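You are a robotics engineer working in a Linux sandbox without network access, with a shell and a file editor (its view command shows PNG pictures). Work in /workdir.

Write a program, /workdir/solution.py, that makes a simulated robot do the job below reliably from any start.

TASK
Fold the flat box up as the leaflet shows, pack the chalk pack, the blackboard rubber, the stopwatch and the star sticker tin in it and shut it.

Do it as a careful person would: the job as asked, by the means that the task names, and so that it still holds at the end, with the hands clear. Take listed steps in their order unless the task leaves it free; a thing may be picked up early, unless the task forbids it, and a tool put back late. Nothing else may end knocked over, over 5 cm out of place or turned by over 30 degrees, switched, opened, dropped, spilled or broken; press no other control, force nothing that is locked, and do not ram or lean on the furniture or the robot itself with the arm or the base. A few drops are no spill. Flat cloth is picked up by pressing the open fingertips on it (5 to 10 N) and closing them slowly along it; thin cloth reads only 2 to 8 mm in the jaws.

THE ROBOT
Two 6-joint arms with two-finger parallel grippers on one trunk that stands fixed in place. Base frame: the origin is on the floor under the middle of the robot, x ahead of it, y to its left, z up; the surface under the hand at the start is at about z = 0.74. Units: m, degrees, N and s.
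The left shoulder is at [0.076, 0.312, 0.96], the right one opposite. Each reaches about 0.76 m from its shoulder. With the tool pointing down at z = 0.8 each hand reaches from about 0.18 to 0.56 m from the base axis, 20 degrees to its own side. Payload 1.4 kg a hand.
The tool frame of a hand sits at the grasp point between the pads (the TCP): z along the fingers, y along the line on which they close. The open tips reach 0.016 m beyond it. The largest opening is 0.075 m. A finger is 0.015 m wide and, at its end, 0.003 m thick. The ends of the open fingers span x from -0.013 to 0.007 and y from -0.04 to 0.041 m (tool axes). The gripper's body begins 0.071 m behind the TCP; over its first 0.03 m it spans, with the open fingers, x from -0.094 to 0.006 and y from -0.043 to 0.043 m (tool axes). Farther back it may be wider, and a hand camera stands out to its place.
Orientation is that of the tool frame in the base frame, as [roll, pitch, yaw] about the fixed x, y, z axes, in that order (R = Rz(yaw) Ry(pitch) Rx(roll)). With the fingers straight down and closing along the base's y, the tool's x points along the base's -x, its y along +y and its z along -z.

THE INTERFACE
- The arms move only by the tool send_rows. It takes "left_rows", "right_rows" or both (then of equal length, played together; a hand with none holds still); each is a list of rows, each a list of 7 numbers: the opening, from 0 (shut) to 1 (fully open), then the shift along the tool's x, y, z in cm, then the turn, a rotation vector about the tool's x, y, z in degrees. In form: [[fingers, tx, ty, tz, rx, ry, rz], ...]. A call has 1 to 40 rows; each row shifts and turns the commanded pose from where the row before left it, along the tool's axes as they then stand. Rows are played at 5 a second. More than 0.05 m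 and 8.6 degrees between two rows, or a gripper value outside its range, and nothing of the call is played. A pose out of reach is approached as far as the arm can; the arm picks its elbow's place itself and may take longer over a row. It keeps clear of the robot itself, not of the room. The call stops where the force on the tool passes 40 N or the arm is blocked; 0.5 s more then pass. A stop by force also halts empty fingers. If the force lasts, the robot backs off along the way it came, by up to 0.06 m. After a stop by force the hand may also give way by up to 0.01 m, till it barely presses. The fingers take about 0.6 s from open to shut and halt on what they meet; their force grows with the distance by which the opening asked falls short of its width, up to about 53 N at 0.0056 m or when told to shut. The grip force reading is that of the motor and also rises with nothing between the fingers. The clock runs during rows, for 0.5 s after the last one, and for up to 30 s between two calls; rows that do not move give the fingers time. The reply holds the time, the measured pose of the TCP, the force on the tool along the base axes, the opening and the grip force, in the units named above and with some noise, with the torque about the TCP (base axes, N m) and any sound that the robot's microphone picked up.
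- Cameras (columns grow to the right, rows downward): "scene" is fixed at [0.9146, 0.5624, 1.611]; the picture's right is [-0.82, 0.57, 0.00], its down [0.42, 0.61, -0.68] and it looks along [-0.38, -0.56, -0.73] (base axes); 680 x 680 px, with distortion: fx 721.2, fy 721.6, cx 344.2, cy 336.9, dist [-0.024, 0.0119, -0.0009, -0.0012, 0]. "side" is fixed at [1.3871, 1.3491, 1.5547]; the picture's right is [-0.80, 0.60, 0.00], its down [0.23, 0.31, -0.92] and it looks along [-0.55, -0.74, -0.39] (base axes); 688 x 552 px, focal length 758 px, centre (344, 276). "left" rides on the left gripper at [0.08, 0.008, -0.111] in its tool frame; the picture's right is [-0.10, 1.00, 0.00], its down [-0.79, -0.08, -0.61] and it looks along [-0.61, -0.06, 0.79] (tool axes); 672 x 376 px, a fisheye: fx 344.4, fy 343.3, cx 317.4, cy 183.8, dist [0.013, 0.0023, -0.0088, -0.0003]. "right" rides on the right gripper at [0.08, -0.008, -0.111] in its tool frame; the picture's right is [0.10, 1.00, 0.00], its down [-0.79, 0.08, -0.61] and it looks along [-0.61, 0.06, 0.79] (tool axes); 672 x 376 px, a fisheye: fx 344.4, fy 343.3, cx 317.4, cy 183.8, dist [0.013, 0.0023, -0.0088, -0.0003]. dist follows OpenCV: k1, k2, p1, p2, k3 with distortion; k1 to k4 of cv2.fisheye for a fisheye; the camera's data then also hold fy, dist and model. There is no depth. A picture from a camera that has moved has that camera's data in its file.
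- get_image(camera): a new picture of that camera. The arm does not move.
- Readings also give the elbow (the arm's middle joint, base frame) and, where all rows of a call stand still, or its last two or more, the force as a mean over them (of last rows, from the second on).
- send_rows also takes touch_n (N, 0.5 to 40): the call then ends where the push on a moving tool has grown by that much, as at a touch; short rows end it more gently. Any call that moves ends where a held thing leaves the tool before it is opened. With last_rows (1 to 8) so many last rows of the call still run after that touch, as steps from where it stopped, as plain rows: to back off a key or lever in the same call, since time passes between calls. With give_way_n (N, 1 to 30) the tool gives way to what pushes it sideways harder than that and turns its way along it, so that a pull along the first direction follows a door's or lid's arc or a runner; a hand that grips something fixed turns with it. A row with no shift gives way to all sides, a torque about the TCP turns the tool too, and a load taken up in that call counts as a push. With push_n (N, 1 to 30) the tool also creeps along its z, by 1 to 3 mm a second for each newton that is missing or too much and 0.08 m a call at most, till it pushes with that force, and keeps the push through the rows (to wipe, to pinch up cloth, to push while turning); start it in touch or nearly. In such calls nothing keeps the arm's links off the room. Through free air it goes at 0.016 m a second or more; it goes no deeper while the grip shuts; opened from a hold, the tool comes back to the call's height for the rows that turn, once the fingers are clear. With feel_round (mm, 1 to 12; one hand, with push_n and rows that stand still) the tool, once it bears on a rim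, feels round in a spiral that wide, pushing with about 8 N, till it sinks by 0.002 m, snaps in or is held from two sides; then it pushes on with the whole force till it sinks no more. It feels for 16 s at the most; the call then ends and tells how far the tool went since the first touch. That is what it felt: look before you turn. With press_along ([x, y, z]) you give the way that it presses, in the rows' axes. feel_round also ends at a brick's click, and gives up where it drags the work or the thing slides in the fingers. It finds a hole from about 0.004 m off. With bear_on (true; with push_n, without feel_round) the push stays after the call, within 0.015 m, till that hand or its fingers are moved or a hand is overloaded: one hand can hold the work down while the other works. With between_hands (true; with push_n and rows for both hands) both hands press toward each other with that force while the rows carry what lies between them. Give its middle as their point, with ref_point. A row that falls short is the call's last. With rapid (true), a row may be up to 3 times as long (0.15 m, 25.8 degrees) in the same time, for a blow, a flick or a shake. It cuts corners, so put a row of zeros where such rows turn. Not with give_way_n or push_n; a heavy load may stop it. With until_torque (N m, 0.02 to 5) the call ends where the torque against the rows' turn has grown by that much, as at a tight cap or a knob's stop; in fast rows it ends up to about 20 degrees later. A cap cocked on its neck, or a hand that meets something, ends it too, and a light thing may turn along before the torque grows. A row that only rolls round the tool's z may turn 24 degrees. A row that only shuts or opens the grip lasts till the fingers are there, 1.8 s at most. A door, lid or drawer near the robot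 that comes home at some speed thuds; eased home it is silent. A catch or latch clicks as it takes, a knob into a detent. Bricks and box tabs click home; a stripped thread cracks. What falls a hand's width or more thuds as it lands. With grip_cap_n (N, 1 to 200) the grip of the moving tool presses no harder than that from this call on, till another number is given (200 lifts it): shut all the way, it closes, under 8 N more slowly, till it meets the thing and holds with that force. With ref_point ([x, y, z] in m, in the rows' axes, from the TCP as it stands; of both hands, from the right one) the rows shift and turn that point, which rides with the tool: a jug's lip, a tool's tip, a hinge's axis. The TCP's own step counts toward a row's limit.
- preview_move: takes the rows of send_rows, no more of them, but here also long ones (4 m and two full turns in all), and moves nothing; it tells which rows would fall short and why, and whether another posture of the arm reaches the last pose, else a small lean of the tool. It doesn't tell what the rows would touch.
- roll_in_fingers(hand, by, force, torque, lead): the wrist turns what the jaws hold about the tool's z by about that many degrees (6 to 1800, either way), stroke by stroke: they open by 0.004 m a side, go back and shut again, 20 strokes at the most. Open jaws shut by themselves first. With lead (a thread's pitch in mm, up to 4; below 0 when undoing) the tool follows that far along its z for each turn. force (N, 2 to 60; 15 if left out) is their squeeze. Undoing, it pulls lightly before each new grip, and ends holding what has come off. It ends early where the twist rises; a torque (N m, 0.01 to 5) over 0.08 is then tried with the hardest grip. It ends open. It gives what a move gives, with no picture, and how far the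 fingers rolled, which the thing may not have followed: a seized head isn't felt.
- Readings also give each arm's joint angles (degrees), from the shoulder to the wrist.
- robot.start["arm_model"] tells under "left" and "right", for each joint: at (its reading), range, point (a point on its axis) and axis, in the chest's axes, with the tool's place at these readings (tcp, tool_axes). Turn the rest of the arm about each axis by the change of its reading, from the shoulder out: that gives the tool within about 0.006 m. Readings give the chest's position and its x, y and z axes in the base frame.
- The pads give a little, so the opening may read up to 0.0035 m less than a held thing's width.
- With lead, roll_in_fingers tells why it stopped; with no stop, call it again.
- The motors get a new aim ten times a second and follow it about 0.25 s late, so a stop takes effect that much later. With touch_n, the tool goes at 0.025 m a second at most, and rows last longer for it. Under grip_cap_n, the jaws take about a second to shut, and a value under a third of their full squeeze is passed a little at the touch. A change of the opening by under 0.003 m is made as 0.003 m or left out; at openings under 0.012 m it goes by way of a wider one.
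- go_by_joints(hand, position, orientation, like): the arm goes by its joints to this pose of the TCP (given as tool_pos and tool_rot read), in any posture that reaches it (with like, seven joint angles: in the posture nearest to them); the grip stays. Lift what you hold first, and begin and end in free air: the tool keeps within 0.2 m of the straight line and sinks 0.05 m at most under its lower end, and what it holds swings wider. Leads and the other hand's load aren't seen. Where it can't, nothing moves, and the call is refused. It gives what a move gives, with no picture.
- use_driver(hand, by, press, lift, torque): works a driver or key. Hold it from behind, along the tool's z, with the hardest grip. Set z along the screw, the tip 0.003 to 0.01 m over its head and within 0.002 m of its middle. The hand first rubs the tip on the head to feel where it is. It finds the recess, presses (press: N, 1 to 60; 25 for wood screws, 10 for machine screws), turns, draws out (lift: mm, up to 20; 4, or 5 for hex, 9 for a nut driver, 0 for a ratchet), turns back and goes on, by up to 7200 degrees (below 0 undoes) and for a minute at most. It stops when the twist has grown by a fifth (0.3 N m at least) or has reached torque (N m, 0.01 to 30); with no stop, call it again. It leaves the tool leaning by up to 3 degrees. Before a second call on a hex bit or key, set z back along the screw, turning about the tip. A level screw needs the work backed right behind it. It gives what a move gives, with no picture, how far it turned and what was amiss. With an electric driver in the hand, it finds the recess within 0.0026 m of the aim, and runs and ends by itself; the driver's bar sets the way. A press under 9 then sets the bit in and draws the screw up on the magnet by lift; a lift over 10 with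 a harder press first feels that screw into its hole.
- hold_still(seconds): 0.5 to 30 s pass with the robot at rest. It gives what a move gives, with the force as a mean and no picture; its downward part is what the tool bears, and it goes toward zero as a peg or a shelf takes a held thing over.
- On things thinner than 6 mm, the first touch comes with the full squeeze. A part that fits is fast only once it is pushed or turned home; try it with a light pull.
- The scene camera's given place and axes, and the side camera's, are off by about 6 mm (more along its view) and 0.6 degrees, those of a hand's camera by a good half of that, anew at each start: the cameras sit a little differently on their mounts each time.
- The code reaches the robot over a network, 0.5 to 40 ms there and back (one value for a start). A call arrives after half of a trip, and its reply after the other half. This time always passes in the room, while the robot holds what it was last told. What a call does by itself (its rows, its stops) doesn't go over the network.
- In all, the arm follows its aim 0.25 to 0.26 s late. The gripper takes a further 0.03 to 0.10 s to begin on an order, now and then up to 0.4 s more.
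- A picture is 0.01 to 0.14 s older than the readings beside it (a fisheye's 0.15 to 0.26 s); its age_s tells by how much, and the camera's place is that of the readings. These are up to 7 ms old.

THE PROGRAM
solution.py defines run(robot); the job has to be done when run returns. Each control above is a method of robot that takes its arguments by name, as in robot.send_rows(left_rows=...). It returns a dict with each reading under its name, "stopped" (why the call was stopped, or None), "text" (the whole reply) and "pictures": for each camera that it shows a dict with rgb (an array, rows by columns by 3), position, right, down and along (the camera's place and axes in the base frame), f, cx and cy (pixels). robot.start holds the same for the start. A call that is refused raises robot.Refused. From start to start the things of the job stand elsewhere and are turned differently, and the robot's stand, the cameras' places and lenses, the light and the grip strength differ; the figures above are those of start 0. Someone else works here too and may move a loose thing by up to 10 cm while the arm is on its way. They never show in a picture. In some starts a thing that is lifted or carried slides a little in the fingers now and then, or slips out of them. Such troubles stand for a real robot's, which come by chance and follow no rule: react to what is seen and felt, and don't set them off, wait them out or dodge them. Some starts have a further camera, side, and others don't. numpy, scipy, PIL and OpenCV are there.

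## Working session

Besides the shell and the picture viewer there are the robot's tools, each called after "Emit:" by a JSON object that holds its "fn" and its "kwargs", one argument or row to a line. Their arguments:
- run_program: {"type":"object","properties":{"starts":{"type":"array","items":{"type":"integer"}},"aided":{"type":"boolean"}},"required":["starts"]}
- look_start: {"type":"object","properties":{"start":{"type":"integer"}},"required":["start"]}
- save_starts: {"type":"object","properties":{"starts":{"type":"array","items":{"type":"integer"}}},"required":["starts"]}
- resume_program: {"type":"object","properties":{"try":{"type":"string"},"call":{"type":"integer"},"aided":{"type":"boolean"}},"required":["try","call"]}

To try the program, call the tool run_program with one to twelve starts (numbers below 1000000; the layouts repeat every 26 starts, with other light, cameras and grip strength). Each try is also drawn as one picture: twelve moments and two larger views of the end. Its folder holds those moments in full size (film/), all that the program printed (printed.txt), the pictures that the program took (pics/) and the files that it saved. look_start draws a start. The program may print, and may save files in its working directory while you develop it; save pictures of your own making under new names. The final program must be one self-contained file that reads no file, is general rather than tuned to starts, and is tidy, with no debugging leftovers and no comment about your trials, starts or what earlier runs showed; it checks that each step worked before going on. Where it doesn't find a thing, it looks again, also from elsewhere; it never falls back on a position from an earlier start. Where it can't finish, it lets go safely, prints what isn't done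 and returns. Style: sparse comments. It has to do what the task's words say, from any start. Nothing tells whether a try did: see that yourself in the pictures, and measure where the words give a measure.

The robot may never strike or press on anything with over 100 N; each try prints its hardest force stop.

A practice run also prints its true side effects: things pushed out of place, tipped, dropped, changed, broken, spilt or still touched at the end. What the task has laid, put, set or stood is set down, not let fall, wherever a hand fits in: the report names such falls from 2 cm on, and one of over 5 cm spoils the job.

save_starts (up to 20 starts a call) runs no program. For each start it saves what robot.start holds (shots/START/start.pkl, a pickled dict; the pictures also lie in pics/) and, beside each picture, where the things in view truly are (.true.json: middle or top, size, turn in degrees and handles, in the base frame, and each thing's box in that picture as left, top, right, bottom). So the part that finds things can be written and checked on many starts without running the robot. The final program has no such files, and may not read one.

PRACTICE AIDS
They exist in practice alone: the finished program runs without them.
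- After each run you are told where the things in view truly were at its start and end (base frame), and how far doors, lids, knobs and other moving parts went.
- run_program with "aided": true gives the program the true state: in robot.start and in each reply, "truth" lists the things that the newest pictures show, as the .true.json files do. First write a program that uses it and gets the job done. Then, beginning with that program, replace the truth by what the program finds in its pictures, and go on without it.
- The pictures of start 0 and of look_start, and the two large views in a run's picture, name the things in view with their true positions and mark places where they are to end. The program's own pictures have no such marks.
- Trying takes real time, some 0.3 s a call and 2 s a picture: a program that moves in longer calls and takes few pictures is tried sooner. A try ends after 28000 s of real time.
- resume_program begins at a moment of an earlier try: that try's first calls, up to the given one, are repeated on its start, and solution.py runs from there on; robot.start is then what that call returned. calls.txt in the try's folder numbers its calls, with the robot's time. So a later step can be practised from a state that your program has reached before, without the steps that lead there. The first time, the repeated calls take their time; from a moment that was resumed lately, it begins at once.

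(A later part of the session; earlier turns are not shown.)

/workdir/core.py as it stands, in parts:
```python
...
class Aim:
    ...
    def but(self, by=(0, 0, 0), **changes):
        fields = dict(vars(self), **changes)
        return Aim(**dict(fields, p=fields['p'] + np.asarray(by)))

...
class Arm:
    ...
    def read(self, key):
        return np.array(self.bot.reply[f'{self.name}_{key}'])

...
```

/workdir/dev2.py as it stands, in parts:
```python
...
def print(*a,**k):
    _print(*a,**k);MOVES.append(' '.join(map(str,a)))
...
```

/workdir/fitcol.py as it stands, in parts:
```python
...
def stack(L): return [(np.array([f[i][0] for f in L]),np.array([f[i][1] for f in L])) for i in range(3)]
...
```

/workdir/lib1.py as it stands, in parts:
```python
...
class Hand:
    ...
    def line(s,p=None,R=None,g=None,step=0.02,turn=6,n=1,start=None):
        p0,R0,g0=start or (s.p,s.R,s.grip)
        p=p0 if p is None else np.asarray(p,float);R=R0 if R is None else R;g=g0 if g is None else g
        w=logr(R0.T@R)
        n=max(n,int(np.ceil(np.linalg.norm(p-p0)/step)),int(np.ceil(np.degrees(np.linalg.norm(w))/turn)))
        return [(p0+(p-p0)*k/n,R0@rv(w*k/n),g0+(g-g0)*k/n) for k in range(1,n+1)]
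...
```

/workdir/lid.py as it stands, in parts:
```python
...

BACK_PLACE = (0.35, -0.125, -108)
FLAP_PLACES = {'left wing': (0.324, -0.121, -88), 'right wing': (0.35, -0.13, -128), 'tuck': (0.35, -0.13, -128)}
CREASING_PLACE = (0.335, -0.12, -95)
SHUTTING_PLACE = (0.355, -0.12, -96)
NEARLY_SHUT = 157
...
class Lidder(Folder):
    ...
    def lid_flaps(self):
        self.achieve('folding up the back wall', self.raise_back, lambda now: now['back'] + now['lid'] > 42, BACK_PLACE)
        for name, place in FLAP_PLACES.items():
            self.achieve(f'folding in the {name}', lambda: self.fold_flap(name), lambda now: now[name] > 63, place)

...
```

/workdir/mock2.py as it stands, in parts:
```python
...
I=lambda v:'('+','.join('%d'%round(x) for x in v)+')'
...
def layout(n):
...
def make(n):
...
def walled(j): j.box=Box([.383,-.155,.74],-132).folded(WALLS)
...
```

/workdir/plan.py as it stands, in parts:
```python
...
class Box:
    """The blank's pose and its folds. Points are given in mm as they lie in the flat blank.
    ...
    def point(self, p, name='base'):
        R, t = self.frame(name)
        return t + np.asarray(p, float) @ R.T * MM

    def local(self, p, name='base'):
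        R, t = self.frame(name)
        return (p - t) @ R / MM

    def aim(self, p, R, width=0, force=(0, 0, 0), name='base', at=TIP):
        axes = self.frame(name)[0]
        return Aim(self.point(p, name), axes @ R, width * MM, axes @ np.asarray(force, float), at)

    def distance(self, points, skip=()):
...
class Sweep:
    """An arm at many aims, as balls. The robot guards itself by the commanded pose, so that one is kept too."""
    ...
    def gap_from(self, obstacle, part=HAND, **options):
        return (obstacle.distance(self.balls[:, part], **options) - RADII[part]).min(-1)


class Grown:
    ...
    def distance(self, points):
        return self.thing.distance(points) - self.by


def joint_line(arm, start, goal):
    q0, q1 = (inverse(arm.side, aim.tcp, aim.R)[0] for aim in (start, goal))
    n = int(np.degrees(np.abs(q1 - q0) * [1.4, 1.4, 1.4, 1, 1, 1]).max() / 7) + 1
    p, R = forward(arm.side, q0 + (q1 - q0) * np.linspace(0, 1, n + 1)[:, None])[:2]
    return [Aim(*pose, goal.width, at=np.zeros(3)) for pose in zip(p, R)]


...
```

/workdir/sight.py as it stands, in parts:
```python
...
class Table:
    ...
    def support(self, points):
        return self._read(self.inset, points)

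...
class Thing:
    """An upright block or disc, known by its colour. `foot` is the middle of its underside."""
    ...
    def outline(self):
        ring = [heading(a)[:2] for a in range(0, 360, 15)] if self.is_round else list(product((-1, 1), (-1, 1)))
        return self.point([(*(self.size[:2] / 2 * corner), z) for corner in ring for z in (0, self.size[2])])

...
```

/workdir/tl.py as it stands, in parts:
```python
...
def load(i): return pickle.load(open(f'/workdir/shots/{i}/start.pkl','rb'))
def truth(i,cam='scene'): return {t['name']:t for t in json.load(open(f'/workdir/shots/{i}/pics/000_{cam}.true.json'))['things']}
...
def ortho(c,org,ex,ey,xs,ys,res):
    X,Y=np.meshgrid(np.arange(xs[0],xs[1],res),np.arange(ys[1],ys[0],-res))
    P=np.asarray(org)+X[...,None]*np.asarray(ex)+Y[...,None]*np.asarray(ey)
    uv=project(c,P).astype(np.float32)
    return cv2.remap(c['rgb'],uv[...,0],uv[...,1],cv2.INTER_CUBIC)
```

```bash
cd /workdir; cat dev2.py mock2.py x1.py x2.py sc.py tl.py
```

```text
import pickle,os,sys,time,traceback
SHORT={'left side':'Ls','right side':'Rs','left front ear':'LF','right front ear':'RF','left back ear':'LB','right back ear':'RB','front':'F','inner':'I','back':'B','lid':'lid','tuck':'tk','left wing':'Lw','right wing':'Rw'}
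LONG={'front':'front wall','top':'wall top','inner':'inner wall','back':'back wall','tuck':'lid flap','left wing':'left lid wing','right wing':'right lid wing'}
I=lambda v:'('+','.join('%d'%round(x) for x in v)+')'
class Proxy:
    def __init__(s,robot): s.robot,s.start,s.Refused,s.n,s.truth,s.fresh,s.t=robot,robot.start,robot.Refused,0,{},set(),0;s.take(robot.start)
    def take(s,r):
        s.t=r.get('time_s',s.t)
        if r.get('truth'): s.fresh={x['name'] for x in r['truth']};s.truth.update({x['name']:x for x in r['truth']})
    def __getattr__(s,k):
        def f(**kw):
            s.n+=1;t0=time.time();r=getattr(s.robot,k)(**kw);TIMES[k]+=time.time()-t0;s.take(r)
            for c,p in r.get('pictures',{}).items(): p['n']=s.n
            if k in('send_rows','hold_still') and JOB[0] and JOB[0].table and kw.get('seconds',9)>2: say('  .',arms=[a for a in JOB[0].arms if a.name+'_rows' in kw or a.busy],reply=r)
            return r
        return f
TIMES=Counter();T0=time.time();JOB=[None];VERBOSE=False;LOG=[];STATES={};SEEN=set()
def true_box(P):
    t=P.truth;fb=t['flat box'];yaw=fb['yaw']
    if {'flat box back wall','flat box front wall'}<=P.fresh:
        d=np.array(t['flat box back wall']['pivot'])-t['flat box front wall']['pivot'];yaw=np.degrees(np.arctan2(d[1],d[0]))-90
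    a={k:t['flat box '+LONG.get(k,k)]['now'] for k in NAMES if 'flat box '+LONG.get(k,k) in t};a['inner']=a['top']=(a.get('inner',0)+a.get('top',0))/2
    return Box([*fb['centre'][:2],.74],yaw).folded(a)
def say(tag,arms=(),reply=None,show=None):
    job=JOB[0];P=job.bot.robot;b=job.box;out=f'{tag} #{P.n} t{P.t:.0f}'
    if 'flat box' in P.truth:
        T=true_box(P);out+=f" d{I(b.local(T.origin)[:2])}{wrap(T.yaw-b.yaw):+.0f}"+(f" tilt{P.truth['flat box']['tilt']}" if P.truth['flat box']['tilt']>1 else '')
        for k in SHORT:
            fresh='flat box '+LONG.get(k,k) in P.fresh
            if reply is not None:
                if fresh and abs(T.angles[k]-b.angles[k])>3: out+=f' {SHORT[k]}={T.angles[k]:.0f}'
            elif k in(show or()) or fresh and abs(T.angles[k]-b.angles[k])>3.5: out+=f" {SHORT[k]}={b.angles[k]:.0f}/{T.angles[k]:.0f}{'' if fresh else '?'}"
    else: out+=' '+I([*b.origin[:2]*1000,b.yaw])+''.join(f' {SHORT[k]}={b.angles[k]:.0f}' for k in show or())
    if reply is not None:
        old=job.bot.reply;job.bot.reply=reply
        if ' I=' in out or ' F=' in out: out+=' T%.0f'%P.truth.get('flat box wall top',{}).get('now',-1)
        for h in arms: out+=f" |{h.name[0]} {I(b.local(h.tip(h.aim.at)))} F{I(b.R.T@h.read('ft_force'))} w{1000*h.width:.0f}"
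        job.bot.reply=old
        out+=''.join(' '+l[:60] for l in reply['text'].split('\n') if 'click' in l or 'thud' in l or 'stopped' in l)
    if reply is not None: out=re.sub(r' (LF|RF|Ls|Rs)=(8[7-9]|9[0-5])| t\d+','',out).replace('stopped in row','STOP')
    if reply is None or VERBOSE: print(out)
    else: MOVES.append(out)
MOVES=[];_print=print
def print(*a,**k):
    _print(*a,**k);MOVES.append(' '.join(map(str,a)))
def snapshot(job):
    d={k:v for k,v in vars(job).items() if k not in('bot','arms','left','right','lenses','scene','table')}
    d['tray']=job.tray and(job.tray.foot,job.tray.yaw)
    return pickle.dumps(plain(dict(job=d,arms=[{k:v for k,v in vars(a).items() if k!='bot'} for a in job.arms],n=job.bot.robot.n)))
def plain(x):
    if isinstance(x,Box): return ('Box',x.origin,x.yaw,x.angles)
    if isinstance(x,Aim): return ('Aim',vars(x))
    if isinstance(x,Thing): return ('Thing',[k for k,v in THINGS().items() if v.colour is x.colour][0],x.foot,x.yaw)
    if isinstance(x,dict): return {k:plain(v) for k,v in x.items()}
    if isinstance(x,list): return [plain(v) for v in x]
    return x
THINGS=lambda:{'tray':TRAY,**globals().get('ITEMS',{})}
def rich(x):
    if isinstance(x,tuple) and x and isinstance(x[0],str):
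        return Box(*x[1:]) if x[0]=='Box' else Aim(**x[1]) if x[0]=='Aim' else THINGS()[x[1]].at(*x[2:]) if x[0]=='Thing' else x
    if isinstance(x,dict): return {k:rich(v) for k,v in x.items()}
    if isinstance(x,list): return [rich(v) for v in x]
    return x
def instrument(cls):
    look,survey,achieve,trk=cls.look,cls.survey,cls.achieve,track
    def track2(views,box,doubts):
        r=trk(views,box,doubts);track2.last=f'v{len(views)} s{r[1]:.2f}'
        P=JOB[0].bot.robot
        LOG.append(dict(n=P.n,views=[(v.lens,v.pose) for v in views],prior=plain(box),doubts=dict(doubts),truth='flat box' in P.truth and plain(true_box(P)),fresh=set(P.fresh)));return r
    globals()['track']=track2
    def look2(s,*a,**k):
        d=s.doubts;r=look(s,*a,**k);say('  look '+track2.last,show=d);STATES[s.bot.robot.n]=snapshot(s);return r
    def survey2(s):
        survey(s);say('survey '+I([*s.box.origin[:2]*1000,s.box.yaw]));STATES[s.bot.robot.n]=snapshot(s)
    def achieve2(s,what,*a,**k):
        if not a[1](s.box.angles): print(what,'at',I([*s.box.origin[:2]*1000,s.box.yaw]))
        return achieve(s,what,*a,**k)
    cls.look,cls.survey,cls.achieve=look2,survey2,achieve2
    def note(s,*w):
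        if isinstance(w[0],Short): w=(re.sub(r'row \d+.*?\(|; no clear.*|; another.*','',str(w[0])),'gap',float(Sweep(s.left,[s.left.aim]).gap_to(Sweep(s.right,[s.right.aim]))[0]),'room',[round(1000*Sweep(a,[a.aim]).room[0]) for a in s.arms],[I(np.degrees(a.q)) for a in s.arms])
        if w[0] in('left','right'): return MOVES.append('    '+' '.join(str(round(1000*x) if isinstance(x,(float,np.floating)) else x) for x in w))
        note0(s,*w)
    cls.note=note
    note0=lambda s,*w:print('   ',*[round(1000*x) if isinstance(x,(float,np.floating)) else str(x)[:200] for x in w])
def begin(robot,cls,run=None,call=None):
    instrument(cls);P=Proxy(robot)
    if run:
        import glob;d=pickle.load(open(glob.glob(f'/workdir/runs/{run}*/state.pkl')[0],'rb'));st=rich(pickle.loads(d['states'][call]));STATES.update({k:v for k,v in d['states'].items() if k<=call})
        P.n=call;first=robot.start if 'left_tool_pos' in robot.start else P.hold_still(seconds=.5)
        P.start=dict(first,pictures=d['pictures']);job=cls(P);vars(job).update(st['job']);job.tray=TRAY.at(*st['job']['tray']);job.scene.pose=d['scene']
        job.table=Table.__new__(Table);vars(job.table).update(d['table'])
        for a,v in zip(job.arms,st['arms']): vars(a).update(v)
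    else: job=cls(P)
    JOB[0]=job;return job
def finish(job,pics=True):
    print('real s',round(time.time()-T0),{k:round(v) for k,v in TIMES.items()},'cpu',round(time.process_time()))
    open('moves.txt','w').write('\n'.join(MOVES))
    pickle.dump(dict(states=STATES,pictures=job.bot.robot.start['pictures'],scene=job.scene.pose,table=job.table and vars(job.table)),open('state.pkl','wb'))
    if pics:
        for e in LOG: e['views']=[({k:v for k,v in l.items() if k!='rgb'},cv2.imencode('.png',l['rgb'])[1],p) for l,p in e['views']]
        pickle.dump(LOG,open('log.pkl','wb'))
def err():
    e=sys.exc_info()[1]
    return repr(e) if isinstance(e,GiveUp) else '\n'.join(l for l in traceback.format_exc().split('\n') if '^^' not in l and '~~' not in l)[-500:]
"""kinematic dry run over layouts: mock2.py 'method names' starts..."""
import sys,os,time,pickle,traceback
from tl import load,truth
from multiprocessing import Pool
src=''.join(open(f'/workdir/{f}.py').read() for f in('core','plan','sight','job','fold','lid','pack') if os.path.exists(f'/workdir/{f}.py'));exec(src)
I=lambda v:'('+','.join('%d'%round(x) for x in v)+')'
def track(v,box,d): return box,1,{}
def rpy(a): return Rotation.from_euler('xyz',a,degrees=True).as_matrix()
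class Mock:
    class Refused(Exception): pass
    least=.0025
    def __init__(s,n):
        s.start=load(n);s.st={h:[np.array(s.start[h+'_tool_pos']),rpy(s.start[h+'_tool_rot']),1] for h in('left','right')};s.t=0;s.n=0
    def reply(s):
        r=dict(s.start);s.n+=1
        for h,(p,R,g) in s.st.items():
            r[h+'_tool_pos']=p.tolist();r[h+'_tool_rot']=Rotation.from_matrix(R).as_euler('xyz',degrees=True).tolist();r[h+'_grip_width']=max(g*.075,s.least)
        return r
    def play(s,kw,real):
        for h in s.st:
            p,R,g=s.st[h]
            for i,row in enumerate(kw.get(h+'_rows',[])):
                row=np.array(row);assert np.linalg.norm(row[1:4])<=5 and np.linalg.norm(row[4:])<=8.6,row
                p=p+R@row[1:4]/100;R=R@spin(np.radians(row[4:]));g=row[0]
                q,m=inverse(1 if h=='left' else -1,p,R)
                if not real and (m<-19 or np.minimum(q-LOW,HIGH-q).min()<-.035): return f'{h} hand would fall short: row {i+1} {np.degrees(q).round()}'
            if real: s.st[h]=[p,R,g]
        return ''
    def send_rows(s,**kw): s.play(kw,True);return s.reply()
    def hold_still(s,seconds): return s.reply()
    def preview_move(s,**kw): s.n+=1;return dict(text=s.play(kw,False),stopped=None)
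def layout(n):
    f=f'/workdir/v/lay{n}.pkl'
    if not os.path.exists(f):
        v=View(load(n)['pictures']['scene']);fb=truth(n)['flat box'];box=Box([*fb['centre'][:2],.74],fb['yaw']);b=search(v,box,.05,range(-4,5))[1]
        Q=turn(Z,box.yaw-b.yaw);v.pose=box.origin+Q@(v.pose[0]-b.origin),Q@v.pose[1];resect(v,box,SCENE_DOUBT,(8,5,3));vs=[v]
        P=load(n)['pictures'];vs+=[View(P['side'])] if n in(4,6,8,11,13,22,25) else []
        tr=TRAY.at((.5,.1,.74),0).found(vs,.55)[0];tb=Table(vs,box,tr)
        pickle.dump((box.origin,box.yaw,tr.foot,tr.yaw,vars(tb)),open(f,'wb'))
    o,y,tf,ty,tv=pickle.load(open(f,'rb'));tb=Table.__new__(Table);vars(tb).update(tv);return Box(o,y),TRAY.at(tf,ty),tb
def make(n):
    Base=globals().get('Packer') or globals().get('Lidder') or Folder
    class J(Base):
        out='';evals=0
        def look(s,doubts=(),**k):
            if 'lid' in s.doubts and s.box.angles['lid']==65: s.box=s.box.folded({'lid':90,'back':90})
        def glance(s): return []
        def approach(s,goals): s.go(goals)
        def note(s,*w):
            if len(w)==1 and 'nearly' not in str(w[0]): s.out+=f' !{str(w[0])[:50]}'
        def room_at(s,*a): s.evals+=1;return Base.room_at(s,*a)
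        def carry(s,g): s.out+='c';Base.carry(s,g)
        def drag(s,g): s.out+='d';Base.drag(s,g)
        def achieve(s,what,step,*a,**k):
            def step2():
                for r in step(): s.last=r;yield r
            s.bot.robot.least=.008 if 'lock' in what else .0025;s.out+=' |'+''.join(x[0] for x in what.split()[-3:] if x not in('the','in','up'));s.last=-9;o=s.box
            try: Base.achieve(s,what,step2,*a,**k)
            finally: s.out+=(f' {1000*s.last:.0f}' if s.last>-9 else '')+(I([*s.box.origin[:2]*1000,s.box.yaw]) if np.linalg.norm(o.origin-s.box.origin)>.001 else '')
    j=J(Mock(n));j.box,j.tray,j.table=layout(n);j.go({a:parking(a)[1] for a in j.arms});return j
WALLS={**dict.fromkeys(FRONT+('left side','right side','left back ear','right back ear'),90)}
def walled(j): j.box=Box([.383,-.155,.74],-132).folded(WALLS)
def one(n):
    t0=time.time();j=make(n)
    try: exec(sys.argv[1],globals(),dict(j=j,n=n))
    except (GiveUp,Again) as e: j.out+=f' GIVEUP {e}'
    except Exception: j.out+=traceback.format_exc()[-400:]
    return f'{n}:{j.out} [{j.bot.robot.n}c {j.evals}e {time.time()-t0:.0f}s]'
if __name__=='__main__':
    with Pool(2) as p:
        for r in p.imap(one,[int(a) for a in sys.argv[2:]] or range(26)): print(r,flush=True)
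def run(robot):
    job=begin(robot,Folder)
    try:
        job.survey()
        job.walls()
    except Exception: print(err())
    finally: finish(job)
def run(robot):
    job=begin(robot,Folder,'068_start6',568)
    try:
        for r in job.fold_front(): pass
        job.look()
    except Exception: print(err())
    finally: finish(job)
import sys;sys.argv=['','']
from mock2 import *
LID={'back':41,'lid':13}
ST={'back':({},lambda j:j.raise_back()),'lw':(LID,lambda j:j.fold_flap('left wing')),'rw':({**LID,'left wing':72},lambda j:j.fold_flap('right wing')),
'tk':({**LID,'left wing':72,'right wing':76},lambda j:j.fold_flap('tuck')),'cr':({**LID,'left wing':72,'right wing':76,'tuck':72},lambda j:j.crease_lid()),'sh':({'back':46,'lid':20,'left wing':72,'right wing':76,'tuck':72},lambda j:j.shut_lid())}
def f(k):
    j=make(6);j.tray=TRAY.at((.9,.9,.74),0);out=k+'\n';a,st=ST[k]
    for yaw in(-70,-85,-100,-115,-130):
        out+=f'{yaw:5}'
        for x in(.31,.35,.39):
            out+=' |'
            for y in(-.04,-.08,-.12,-.16):
                j.box=Box([x,y,.74],yaw).folded({**WALLS,**a});out+=f'{1000*next(st(j)):4.0f}'
        out+='\n'
    return out
with Pool(2) as p: print(*p.map(f,ST),sep='')
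import pickle,numpy as np,cv2,json
from PIL import Image
def load(i): return pickle.load(open(f'/workdir/shots/{i}/start.pkl','rb'))
def truth(i,cam='scene'): return {t['name']:t for t in json.load(open(f'/workdir/shots/{i}/pics/000_{cam}.true.json'))['things']}
def project(c,P):
    P=np.asarray(P,float); d=P-np.asarray(c['position'])
    x=d@np.asarray(c['right']);y=d@np.asarray(c['down']);z=d@np.asarray(c['along'])
    m=c.get('model')
    if m=='fisheye':
        r=np.hypot(x,y)+1e-12; th=np.arctan2(r,z); k=c['dist']
        td=th*(1+k[0]*th**2+k[1]*th**4+k[2]*th**6+k[3]*th**8)
        u=x/r*td;v=y/r*td
    else:
        u=x/z;v=y/z
        if m=='radial':
            k1,k2,p1,p2,k3=c['dist'];r2=u*u+v*v;g=1+k1*r2+k2*r2**2+k3*r2**3
            u,v=u*g+2*p1*u*v+p2*(r2+2*u*u),v*g+p1*(r2+2*v*v)+2*p2*u*v
    return np.stack([c['cx']+c['f']*u,c['cy']+c.get('fy',c['f'])*v],-1)
def ortho(c,org,ex,ey,xs,ys,res):
    X,Y=np.meshgrid(np.arange(xs[0],xs[1],res),np.arange(ys[1],ys[0],-res))
    P=np.asarray(org)+X[...,None]*np.asarray(ex)+Y[...,None]*np.asarray(ey)
    uv=project(c,P).astype(np.float32)
    return cv2.remap(c['rgb'],uv[...,0],uv[...,1],cv2.INTER_CUBIC)
```

```bash
cd /workdir; export OMP_NUM_THREADS=1 OPENBLAS_NUM_THREADS=1
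python - <<'E'
s=open('lid.py').read()
s=s.replace("""BACK_PLACE = (0.35, -0.125, -108)
FLAP_PLACES = {'left wing': (0.324, -0.121, -88), 'right wing': (0.35, -0.13, -128), 'tuck': (0.35, -0.13, -128)}
CREASING_PLACE = (0.335, -0.12, -95)
SHUTTING_PLACE = (0.355, -0.12, -96)""","""BACK_PLACE = (0.37, -0.125, -126)
FLAP_PLACES = {'right wing': (0.37, -0.115, -128), 'tuck': (0.37, -0.115, -128), 'left wing': (0.35, -0.1, -84)}
CREASING_PLACE = (0.345, -0.115, -94)
SHUTTING_PLACE = (0.355, -0.12, -96)""")
open('lid.py','w').write(s)
E
time python mock2.py 'walled(j);j.lid_flaps();j.close()' 14 1 6 19 20 5 8 15
```

```text
14: |bwc 20(370,-125,-126) |rw 20 |t 20 |lwc 12(360,-120,-84) |cl 20 |slc 22(343,-119,-96) [188c 22e 7s]
1: |bwc 20(340,-155,-132) |rw 16 |t 16 |lwc 13(310,-80,-78) |clc 18(315,-135,-91) |sl 25(303,-135,-91) [194c 13e 6s]
6: |bw 20 |rw 20 |t !no free way for the arms !no free way for the arms !no free way for the arms !no free way for the arms 20 GIVEUP folding in the tuck [54c 6e 4s]
19: |bwc 20(400,-135,-120) |rwc 20(410,-125,-125) |tc 20(430,-95,-131) |lwc 3(420,-150,-90) |clc 18(405,-145,-100) |sl !left hand would fall short: row 5 [ 59.  76.  14.  11(393,-143,-100) [209c 85e 16s]
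20: |bw 20 |rwc 20(360,-115,-128) |t 20 |lwc 17(350,-100,-84) |cl 20 |sl 17(338,-101,-84) [178c 10e 5s]
5: |bw 20 |rw 20 |t !no free way for the arms !no free way for the arms !no free way for the arms !no free way for the arms 20 GIVEUP folding in the tuck [54c 6e 4s]
8: |bwc 20(350,-125,-129) |rw 20 |t 14 |lwc 17(350,-100,-84) |cl 20 |sl 17(338,-101,-84) [178c 10e 5s]
15: |bwc 20(370,-125,-126) |rw 20 |t 20 |lwc 13(310,-80,-78) |clc 20(345,-125,-94) |sl 25(333,-124,-94) [192c 13e 6s]
real	0m28.480s
user	0m51.072s
sys	0m0.227s
```

```bash
cd /workdir; sed -n 385,440p steps.py; cat scan6.py; python - <<'E'
from tl import *
import numpy as np
for n in range(26):
    t=truth(n)
    if n==0: print({k:{a:b for a,b in v.items() if a!='box'} for k,v in t.items() if 'flat box' not in k})
E
```

```text
    b.move({a:[at[a](t0,w0[a],0,6),at[a](t0,w0[a],0),at[a](t0,80,4),at[a](t0,88,8),at[a](t0,90,10)] for a in at},step=.03);b.st('clamp',L,R)
    for T in([60,70,80],[90,100,110],[118,126],[134],[142],[150],[158]):
        b.move({a:[at[a](t,np.interp(t,[110,126],[90,96]),np.interp(t,[110,126,142,158],[10,12,12,9])) for t in T] for a in at},step=.04);b.st(str(T[-1]),L,R)
    b.pic('scene')
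    b.move({a:[at[a](158,90,0),at[a](158,90,0,20),at[a](158,90,0,20).but(.06*Z)] for a in at});b.st('off');b.wait(5);b.pic('scene');b.st('later')
class Block:
    def __init__(s,centre,yaw,size): s.centre,s.yaw,s.size=np.array(centre,float),yaw,np.array(size,float);s.R=turn(Z,yaw)
    def distance(s,p): return np.linalg.norm(np.maximum(np.abs((p-s.centre)@s.R)-s.size/2,0),axis=-1)
SLOTS={'star sticker tin':(56,36),'stopwatch':(54,-28),'blackboard rubber':(-37,37),'chalk pack':(-37,-30)}
def pack_item(b,name,things):
    L=b.left;it=things[name];box=b.box;round_=name in('star sticker tin',);w=it.size[1] if name!='stopwatch' else .05;c=[]
    e0=it.yaw+(90 if name=='stopwatch' else 0);others=[o for k,o in things.items() if k!=name]
    for de in(range(0,360,30) if round_ else(0,180) if name!='stopwatch' else(-30,0,30,150,180,210)):
      for lam in(-15,0,10,20,28):
        for sg in(0,-8,8,-14,14):
          for pc in(0,180):
            bottom=it.centre-Z*it.size[2]/2;h=.006+abs(sg)*.0003
            pick=Aim(bottom+h*Z,turn(heading(e0+de),sg)@attitude(e0+de,lam,e0+de),w+.016)
            put=box.aim((*SLOTS[name],3.5+1000*h),attitude(pc,lam,pc),1000*w+7)
            c.append((pick,put,abs(sg)*4e-4+abs(lam)*5e-5,(de,lam,sg,pc)))
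    A=Sweep(L,[x[0] for x in c]);B=Sweep(L,[x[1] for x in c]);U=Sweep(L,[x[0].but(.07*Z) for x in c]);V=Sweep(L,[x[1].but(.07*Z) for x in c])
    m=np.min([A.room,B.room,U.room,V.room,B.gap_from(box)+.006]+[S.gap_from(o)+.006 for o in others for S in(A,B)],0)
    j=np.argmax(np.minimum(m,.012)-[x[2] for x in c]);pick,put=c[j][:2]
    travel(b,{L:pick.but(.07*Z)},[box]);L.move(pick.but(.02*Z),pick,pick,step=.015)
    L.move(*[pick.but(width=0)]*8,grip_cap_n=12);0
    up=put.but(.062*Z,width=0);L.move(pick.but(.04*Z,width=0),pick.but(.07*Z-.025*X,width=0));travel(b,{L:up},[Grown(box,.03)]);L.move(put.but(.01*Z,width=0),put.but(width=0),put.but(width=0),step=.015)
    L.move(put,put,put,put.but(.07*Z),step=.015)
    things[name]=Block(box.point((*SLOTS[name],3+500*it.size[2])),box.yaw,(max(it.size[:2]),w,it.size[2]))
def precrease(b,top=133):
    L,R=b.left,b.right;best=[]
    for cam in(0,180):
        at,t0=lid_pusher(b,cam,50,(25,0,-5));S=Sweep(R,[at(t0,15).but(.04*Z)]+[at(t) for t in np.linspace(t0,top,6)])
        best.append((min(S.room.min(),S.gap_to(Sweep(L,[L.aim])).min()-.01),cam,at))
    m,cam,at=max(best,key=lambda x:x[0]);print(cam,round(m*1000))
    travel(b,{R:at(t0,15).but(.04*Z)},[b.box]);R.move(at(t0,15),*[at(t,0,2) for t in np.linspace(t0,top,12)]);b.pic('scene');b.st('top',R);b.wait(25)
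    R.move(*[at(t,0,1) for t in np.linspace(top,80,8)],at(70),at(65,10),at(65,10).but(.05*Z));b.pic('scene');b.locate();b.st('off')

class Grown:
    def __init__(s,t,r): s.t,s.r=t,r
    def distance(s,p): return s.t.distance(p)-s.r
def lid_state(box,t):
    B0,l0=box.angles['back'],box.angles['lid'];B=min(90,B0+(t-B0-l0)*.77);return box.folded({'back':B,'lid':t-B})
def clamp_aim(box,s,t,wing,F,cam,back,gap=0,along=100,out=20):
    k='right wing' if s>0 else 'left wing';f=lid_state(box,t).folded({k:wing});n=-f.frame(k)[0][:,2];A=f.frame('lid')[0]
    z=box.R@unit(np.array([-s*np.tan(np.radians(out)),np.tan(np.radians(back)),-1]))
    x=unit(np.cross(n,z));x*=np.sign(x@box.R@Y)*cam
    tip=f.point((s*(97.5+17),136.1+along,-2.5-gap),k)-box.R@Y*np.interp(t,[100,150],[0,.014])
    drive=-box.R@Y*np.interp(t,[60,100,125],[0,1,1])-Z*np.interp(t,[75,100,125,150],[0,2.5,2.5,3])
    return Aim(tip,np.column_stack([x,np.cross(z,x),z]),0,(-n*F+drive)*(F>0))
def clamp_lid(b,F=8):
    L,R=b.left,b.right;box=b.box;t0=box.angles['back']+box.angles['lid'];plan=clamp_plan(b,box);print([p[2] for p in plan.values()])
    at={a:p[1] for a,p in plan.items()};w0={L:box.angles['left wing'],R:box.angles['right wing']}
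    travel(b,{a:at[a](t0,w0[a],0,25) for a in at},[box])
    b.move({a:[at[a](t0,w0[a],0,6),at[a](t0,w0[a],0),at[a](t0,80,3),at[a](t0,86,5)] for a in at},step=.03);b.st('clamp',L,R)
    for T in([65,72,80],[90,100,110],[118,126],[134],[142],[150],[158]):
        b.move({a:[at[a](t,np.interp(t,[90,120],[86,93]),np.interp(t,[80,120,142,158],[5,F,F,F-2])) for t in T] for a in at},step=.04);b.st(str(T[-1]),L,R)
from tl import *
from core import *
exec(open('plan.py').read())
names=('chalk pack','blackboard rubber','stopwatch','star sticker tin')
def need(side,t,shift=0*X):
    c=np.array(t['centre'])+shift;c[2]=.751;nm=t['name']
    e=range(0,360,15) if 'tin' in nm else [t['yaw']+90+d for d in(-30,-15,0,15,30,150,165,180,195,210)] if 'watch' in nm else(t['yaw'],t['yaw']+180)
    for lam in range(0,66,5):
        Rs=np.array([turn(heading(a),sg)@attitude(a,l,a) for a in e for l in(lam,-lam) for sg in(-10,0,10)])
        m=np.minimum(*[inverse(side,c+h*Z-Rs@TIP,Rs)[1] for h in(0,.05)])
        if m.max()>0: return lam
    return 99
if __name__=='__main__':
  for i in range(26):
    T={}
    for c in('side','left','right','scene'):
        try: T.update(truth(i,c))
        except Exception: pass
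    tr=T.get('desk things tray',{'centre':[0,0,0],'yaw':0})
    print(i,T['flat box']['centre'][2],np.round(tr['centre'][:2],2),tr['yaw'],*[f"{n[:2]}:{need(1,T[n])}/{need(-1,T[n])}" if n in T else '-' for n in names])
{'chalk pack': {'name': 'chalk pack', 'centre': [0.546, 0.171, 0.754], 'size': [0.088, 0.048, 0.02], 'yaw': 45.0, 'tilt': 0, 'foot_top_z': [0.744, 0.764]}, 'blackboard rubber': {'name': 'blackboard rubber', 'centre': [0.61, 0.103, 0.754], 'size': [0.09, 0.042, 0.021], 'yaw': 38.0, 'tilt': 0, 'foot_top_z': [0.744, 0.765]}, 'stopwatch': {'name': 'stopwatch', 'centre': [0.63, 0.247, 0.753], 'size': [0.05, 0.058, 0.018], 'yaw': 52.0, 'tilt': 0, 'foot_top_z': [0.744, 0.762]}, 'star sticker tin': {'name': 'star sticker tin', 'centre': [0.692, 0.176, 0.753], 'size': [0.05, 0.05, 0.019], 'yaw': 27.0, 'tilt': 0, 'foot_top_z': [0.744, 0.763]}}
```

```bash
cd /workdir; export OMP_NUM_THREADS=1 OPENBLAS_NUM_THREADS=1
cat > t4.py <<'E'
import sys;sys.argv=['','']
from mock2 import *
j=make(6);walled(j)
go=j.go
def go2(goals,*m):
    try: go(goals,*m)
    except Again:
        for a in j.arms:
            S=Sweep(a,[a.aim]);print(a.name,'now',I(j.box.local(a.aim.p)),S.room,S.gap_from(j.box),I(np.degrees(a.q)))
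            if a in goals:
                S=Sweep(a,[goals[a],goals[a].but(Z*(.93-goals[a].p[2]))]);print(a.name,'goal',I(j.box.local(goals[a].p)),S.room,S.gap_from(j.box),goals[a].R[:,2].round(2))
                ln=joint_line(a,goals[a].but(Z*(.93-goals[a].p[2])),goals[a]);S=Sweep(a,ln);print((1000*S.room).round(),(1000*S.gap_from(j.box)).round())
        print(j.box.angles);raise SystemExit
j.go=go2
j.lid_flaps()
E
python t4.py; python scan6.py
```

```text
left now (-25,-83,79) [0.04289668] [0.0302847] (49,49,68,63,90,97)
left goal (-75,-83,74) [ 0.04999078 -0.00328033] [0.02715603 0.13954484] [ 0.  0. -1.]
[-3.  6. 14. 23. 32. 41. 50.] [140. 120. 101.  81.  62.  43.  27.]
right now (111,147,144) [0.0485777] [0.02172046] (-5,1,128,18,97,26)
right goal (10,247,190) [0.02518224 0.02538193] [0.0204     0.02014659] [ 0.35  0.85 -0.39]
[25. 25.] [20. 20.]
{'base': 0.0, 'front': 90, 'top': 90, 'inner': 90, 'back': 40, 'lid': 12, 'tuck': 0.0, 'left side': 90, 'left front ear': 90, 'left back ear': 90, 'left wing': 0.0, 'right side': 90, 'right front ear': 90, 'right back ear': 90, 'right wing': 75.52}
0 0.741 [0 0] 0 ch:0/50 bl:10/50 st:0/99 st:40/99
1 0.741 [0 0] 0 ch:99/40 bl:35/40 st:35/0 st:0/0
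2 0.741 [0 0] 0 ch:5/15 bl:99/99 st:0/45 st:25/99
3 0.741 [0 0] 0 ch:15/99 bl:30/99 st:0/45 st:0/99
4 0.741 [0 0] 0 ch:99/99 bl:0/99 st:35/99 st:0/50
5 0.741 [0 0] 0 ch:0/20 bl:99/25 st:20/55 st:45/50
6 0.741 [0 0] 0 ch:0/99 bl:0/45 st:0/35 st:0/0
7 0.741 [0 0] 0 ch:0/45 bl:99/99 st:5/99 st:30/99
8 0.741 [0 0] 0 ch:0/45 bl:5/40 st:0/99 st:10/99
9 0.741 [0 0] 0 ch:0/30 bl:99/35 st:20/99 st:45/65
10 0.741 [0 0] 0 ch:0/45 bl:0/45 st:0/0 st:0/0
11 0.741 [0 0] 0 ch:15/30 bl:10/55 st:0/0 st:0/15
12 0.741 [0 0] 0 ch:30/99 bl:25/99 st:99/99 st:50/60
13 0.741 [0 0] 0 ch:20/99 bl:35/55 st:50/99 st:65/99
14 0.741 [0.56 0.12] 48.0 ch:0/30 bl:0/30 st:0/99 st:10/60
15 0.741 [0 0] 0 ch:10/50 bl:15/25 st:35/99 st:40/45
16 0.741 [0.6  0.17] -1.0 ch:5/99 bl:10/45 st:15/99 st:25/65
17 0.741 [0 0] 0 ch:0/30 bl:99/40 st:20/99 st:40/99
18 0.741 [0 0] 0 ch:0/99 bl:0/99 st:0/99 st:0/99
19 0.741 [0.66 0.2 ] 135.0 ch:35/99 bl:50/99 st:0/65 st:10/99
20 0.741 [0 0] 0 ch:50/99 bl:99/99 st:10/30 st:45/55
21 0.741 [0 0] 0 ch:25/99 bl:10/99 st:50/99 st:30/99
22 0.741 [0.4  0.16] -56.0 ch:0/99 bl:0/0 st:0/30 st:0/0
23 0.741 [0.61 0.16] 36.0 ch:0/45 bl:20/45 st:0/99 st:40/99
24 0.741 [0 0] 0 ch:0/25 bl:0/10 st:0/55 st:0/40
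25 0.741 [0.55 0.1 ] -129.0 ch:40/55 bl:0/50 st:20/10 st:0/0
```

```bash
cd /workdir; export OMP_NUM_THREADS=1 OPENBLAS_NUM_THREADS=1
cat > t5.py <<'E'
import sys;sys.argv=['','']
from mock2 import *
tiles=[]
S=330
def px(p): return (int((0.75-p[1])*S*0.8),int((1.0-p[0])*S*0.8))
for n in range(26):
    box,tray,tb=layout(n);im=np.zeros((int(S*.8),int(1.5*S*.8),3),np.uint8)
    i,j=np.mgrid[:im.shape[0],:im.shape[1]];P=np.stack([1-i/(S*.8),.75-j/(S*.8),0*i+.74],-1)
    im[tb.support(P)>0]=(120,160,200);im[tb.distance(P)<=0]=(60,60,60);im[tray.distance(P)==0]=(200,90,30)
    for s in(1,-1): cv2.circle(im,px((.06,.3*s)),int(.5*S*.8),(0,255,0),1)
    T={}
    for c in('side','left','right','scene'):
        try: T.update(truth(n,c))
        except Exception: pass
    for k,col in(('chalk pack',(0,255,0)),('blackboard rubber',(0,200,255)),('stopwatch',(255,255,255)),('star sticker tin',(0,0,255))):
        if k in T:
            t=T[k];th=Thing(np.array(t['size'])*1000,None,t['centre'],t['yaw']);cv2.fillConvexPoly(im,cv2.convexHull(np.array([px(p) for p in th.outline()])),col)
    b=Box([.355,-.12,.74],-96);cv2.polylines(im,[np.array([px(p) for p in b.point([(-101,-86,0),(101,-86,0),(101,86,0),(-101,86,0)])])],True,(0,0,0))
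    cv2.line(im,px((.164,.75)),px((.164,-.75)),(0,0,255));cv2.putText(im,f'{n} ({tray.foot[0]:.2f},{tray.foot[1]:.2f})',(5,15),0,.5,(255,255,255));tiles.append(im)
tiles+=[0*im]*2
cv2.imwrite('v/a.png',np.vstack([np.hstack(tiles[i:i+4]) for i in range(0,28,4)]))
E
python t5.py
```

```text
(no output)
```

View /workdir/v/a.png

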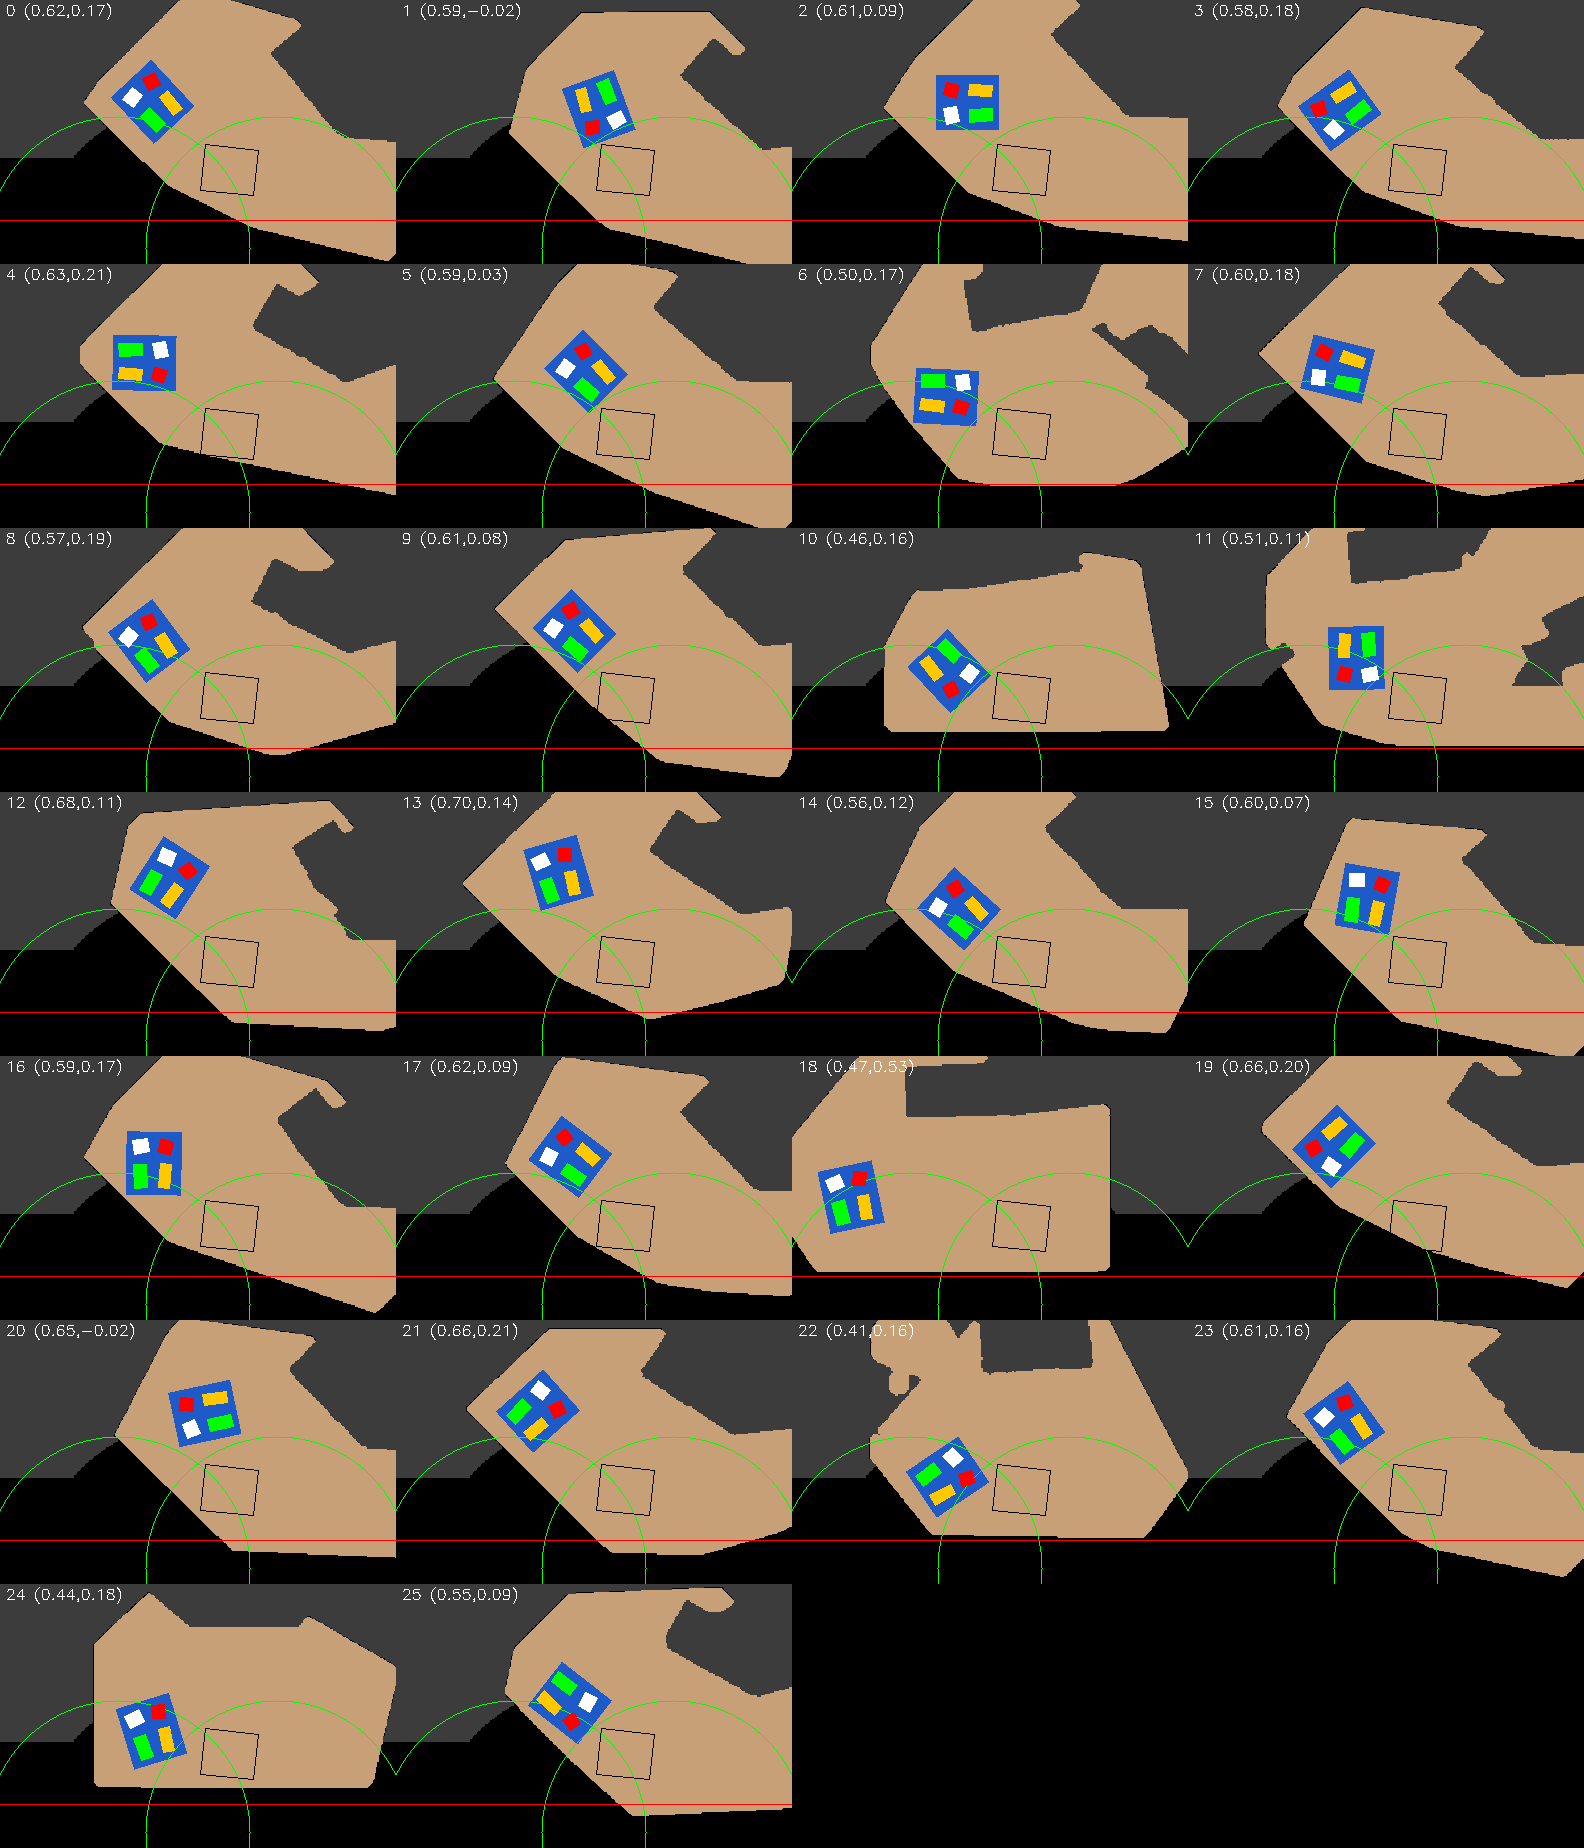

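```bash
cd /workdir; export OMP_NUM_THREADS=1 OPENBLAS_NUM_THREADS=1
cat > t6.py <<'E'
from tl import *
import sys;sys.argv=['','']
from mock2 import layout
tiles=[]
for n in (0,1,2,3,5,7,9,10,12,14,15,16,18,19,20,24):
    c=load(n)['pictures']['scene'];tr=layout(n)[1]
    tiles.append(ortho(c,[*tr.foot[:2],.76],[0,-1,0],[1,0,0],(-.19,.19),(-.19,.19),.001)[:380,:380])
Image.fromarray(np.vstack([np.hstack(tiles[i:i+4]) for i in range(0,16,4)])).save('v/a.png')
E
python t6.py; ls runs/052_start14/pics | tail -30
```

```text
559_scene.json
559_scene.png
637_scene.json
637_scene.png
```

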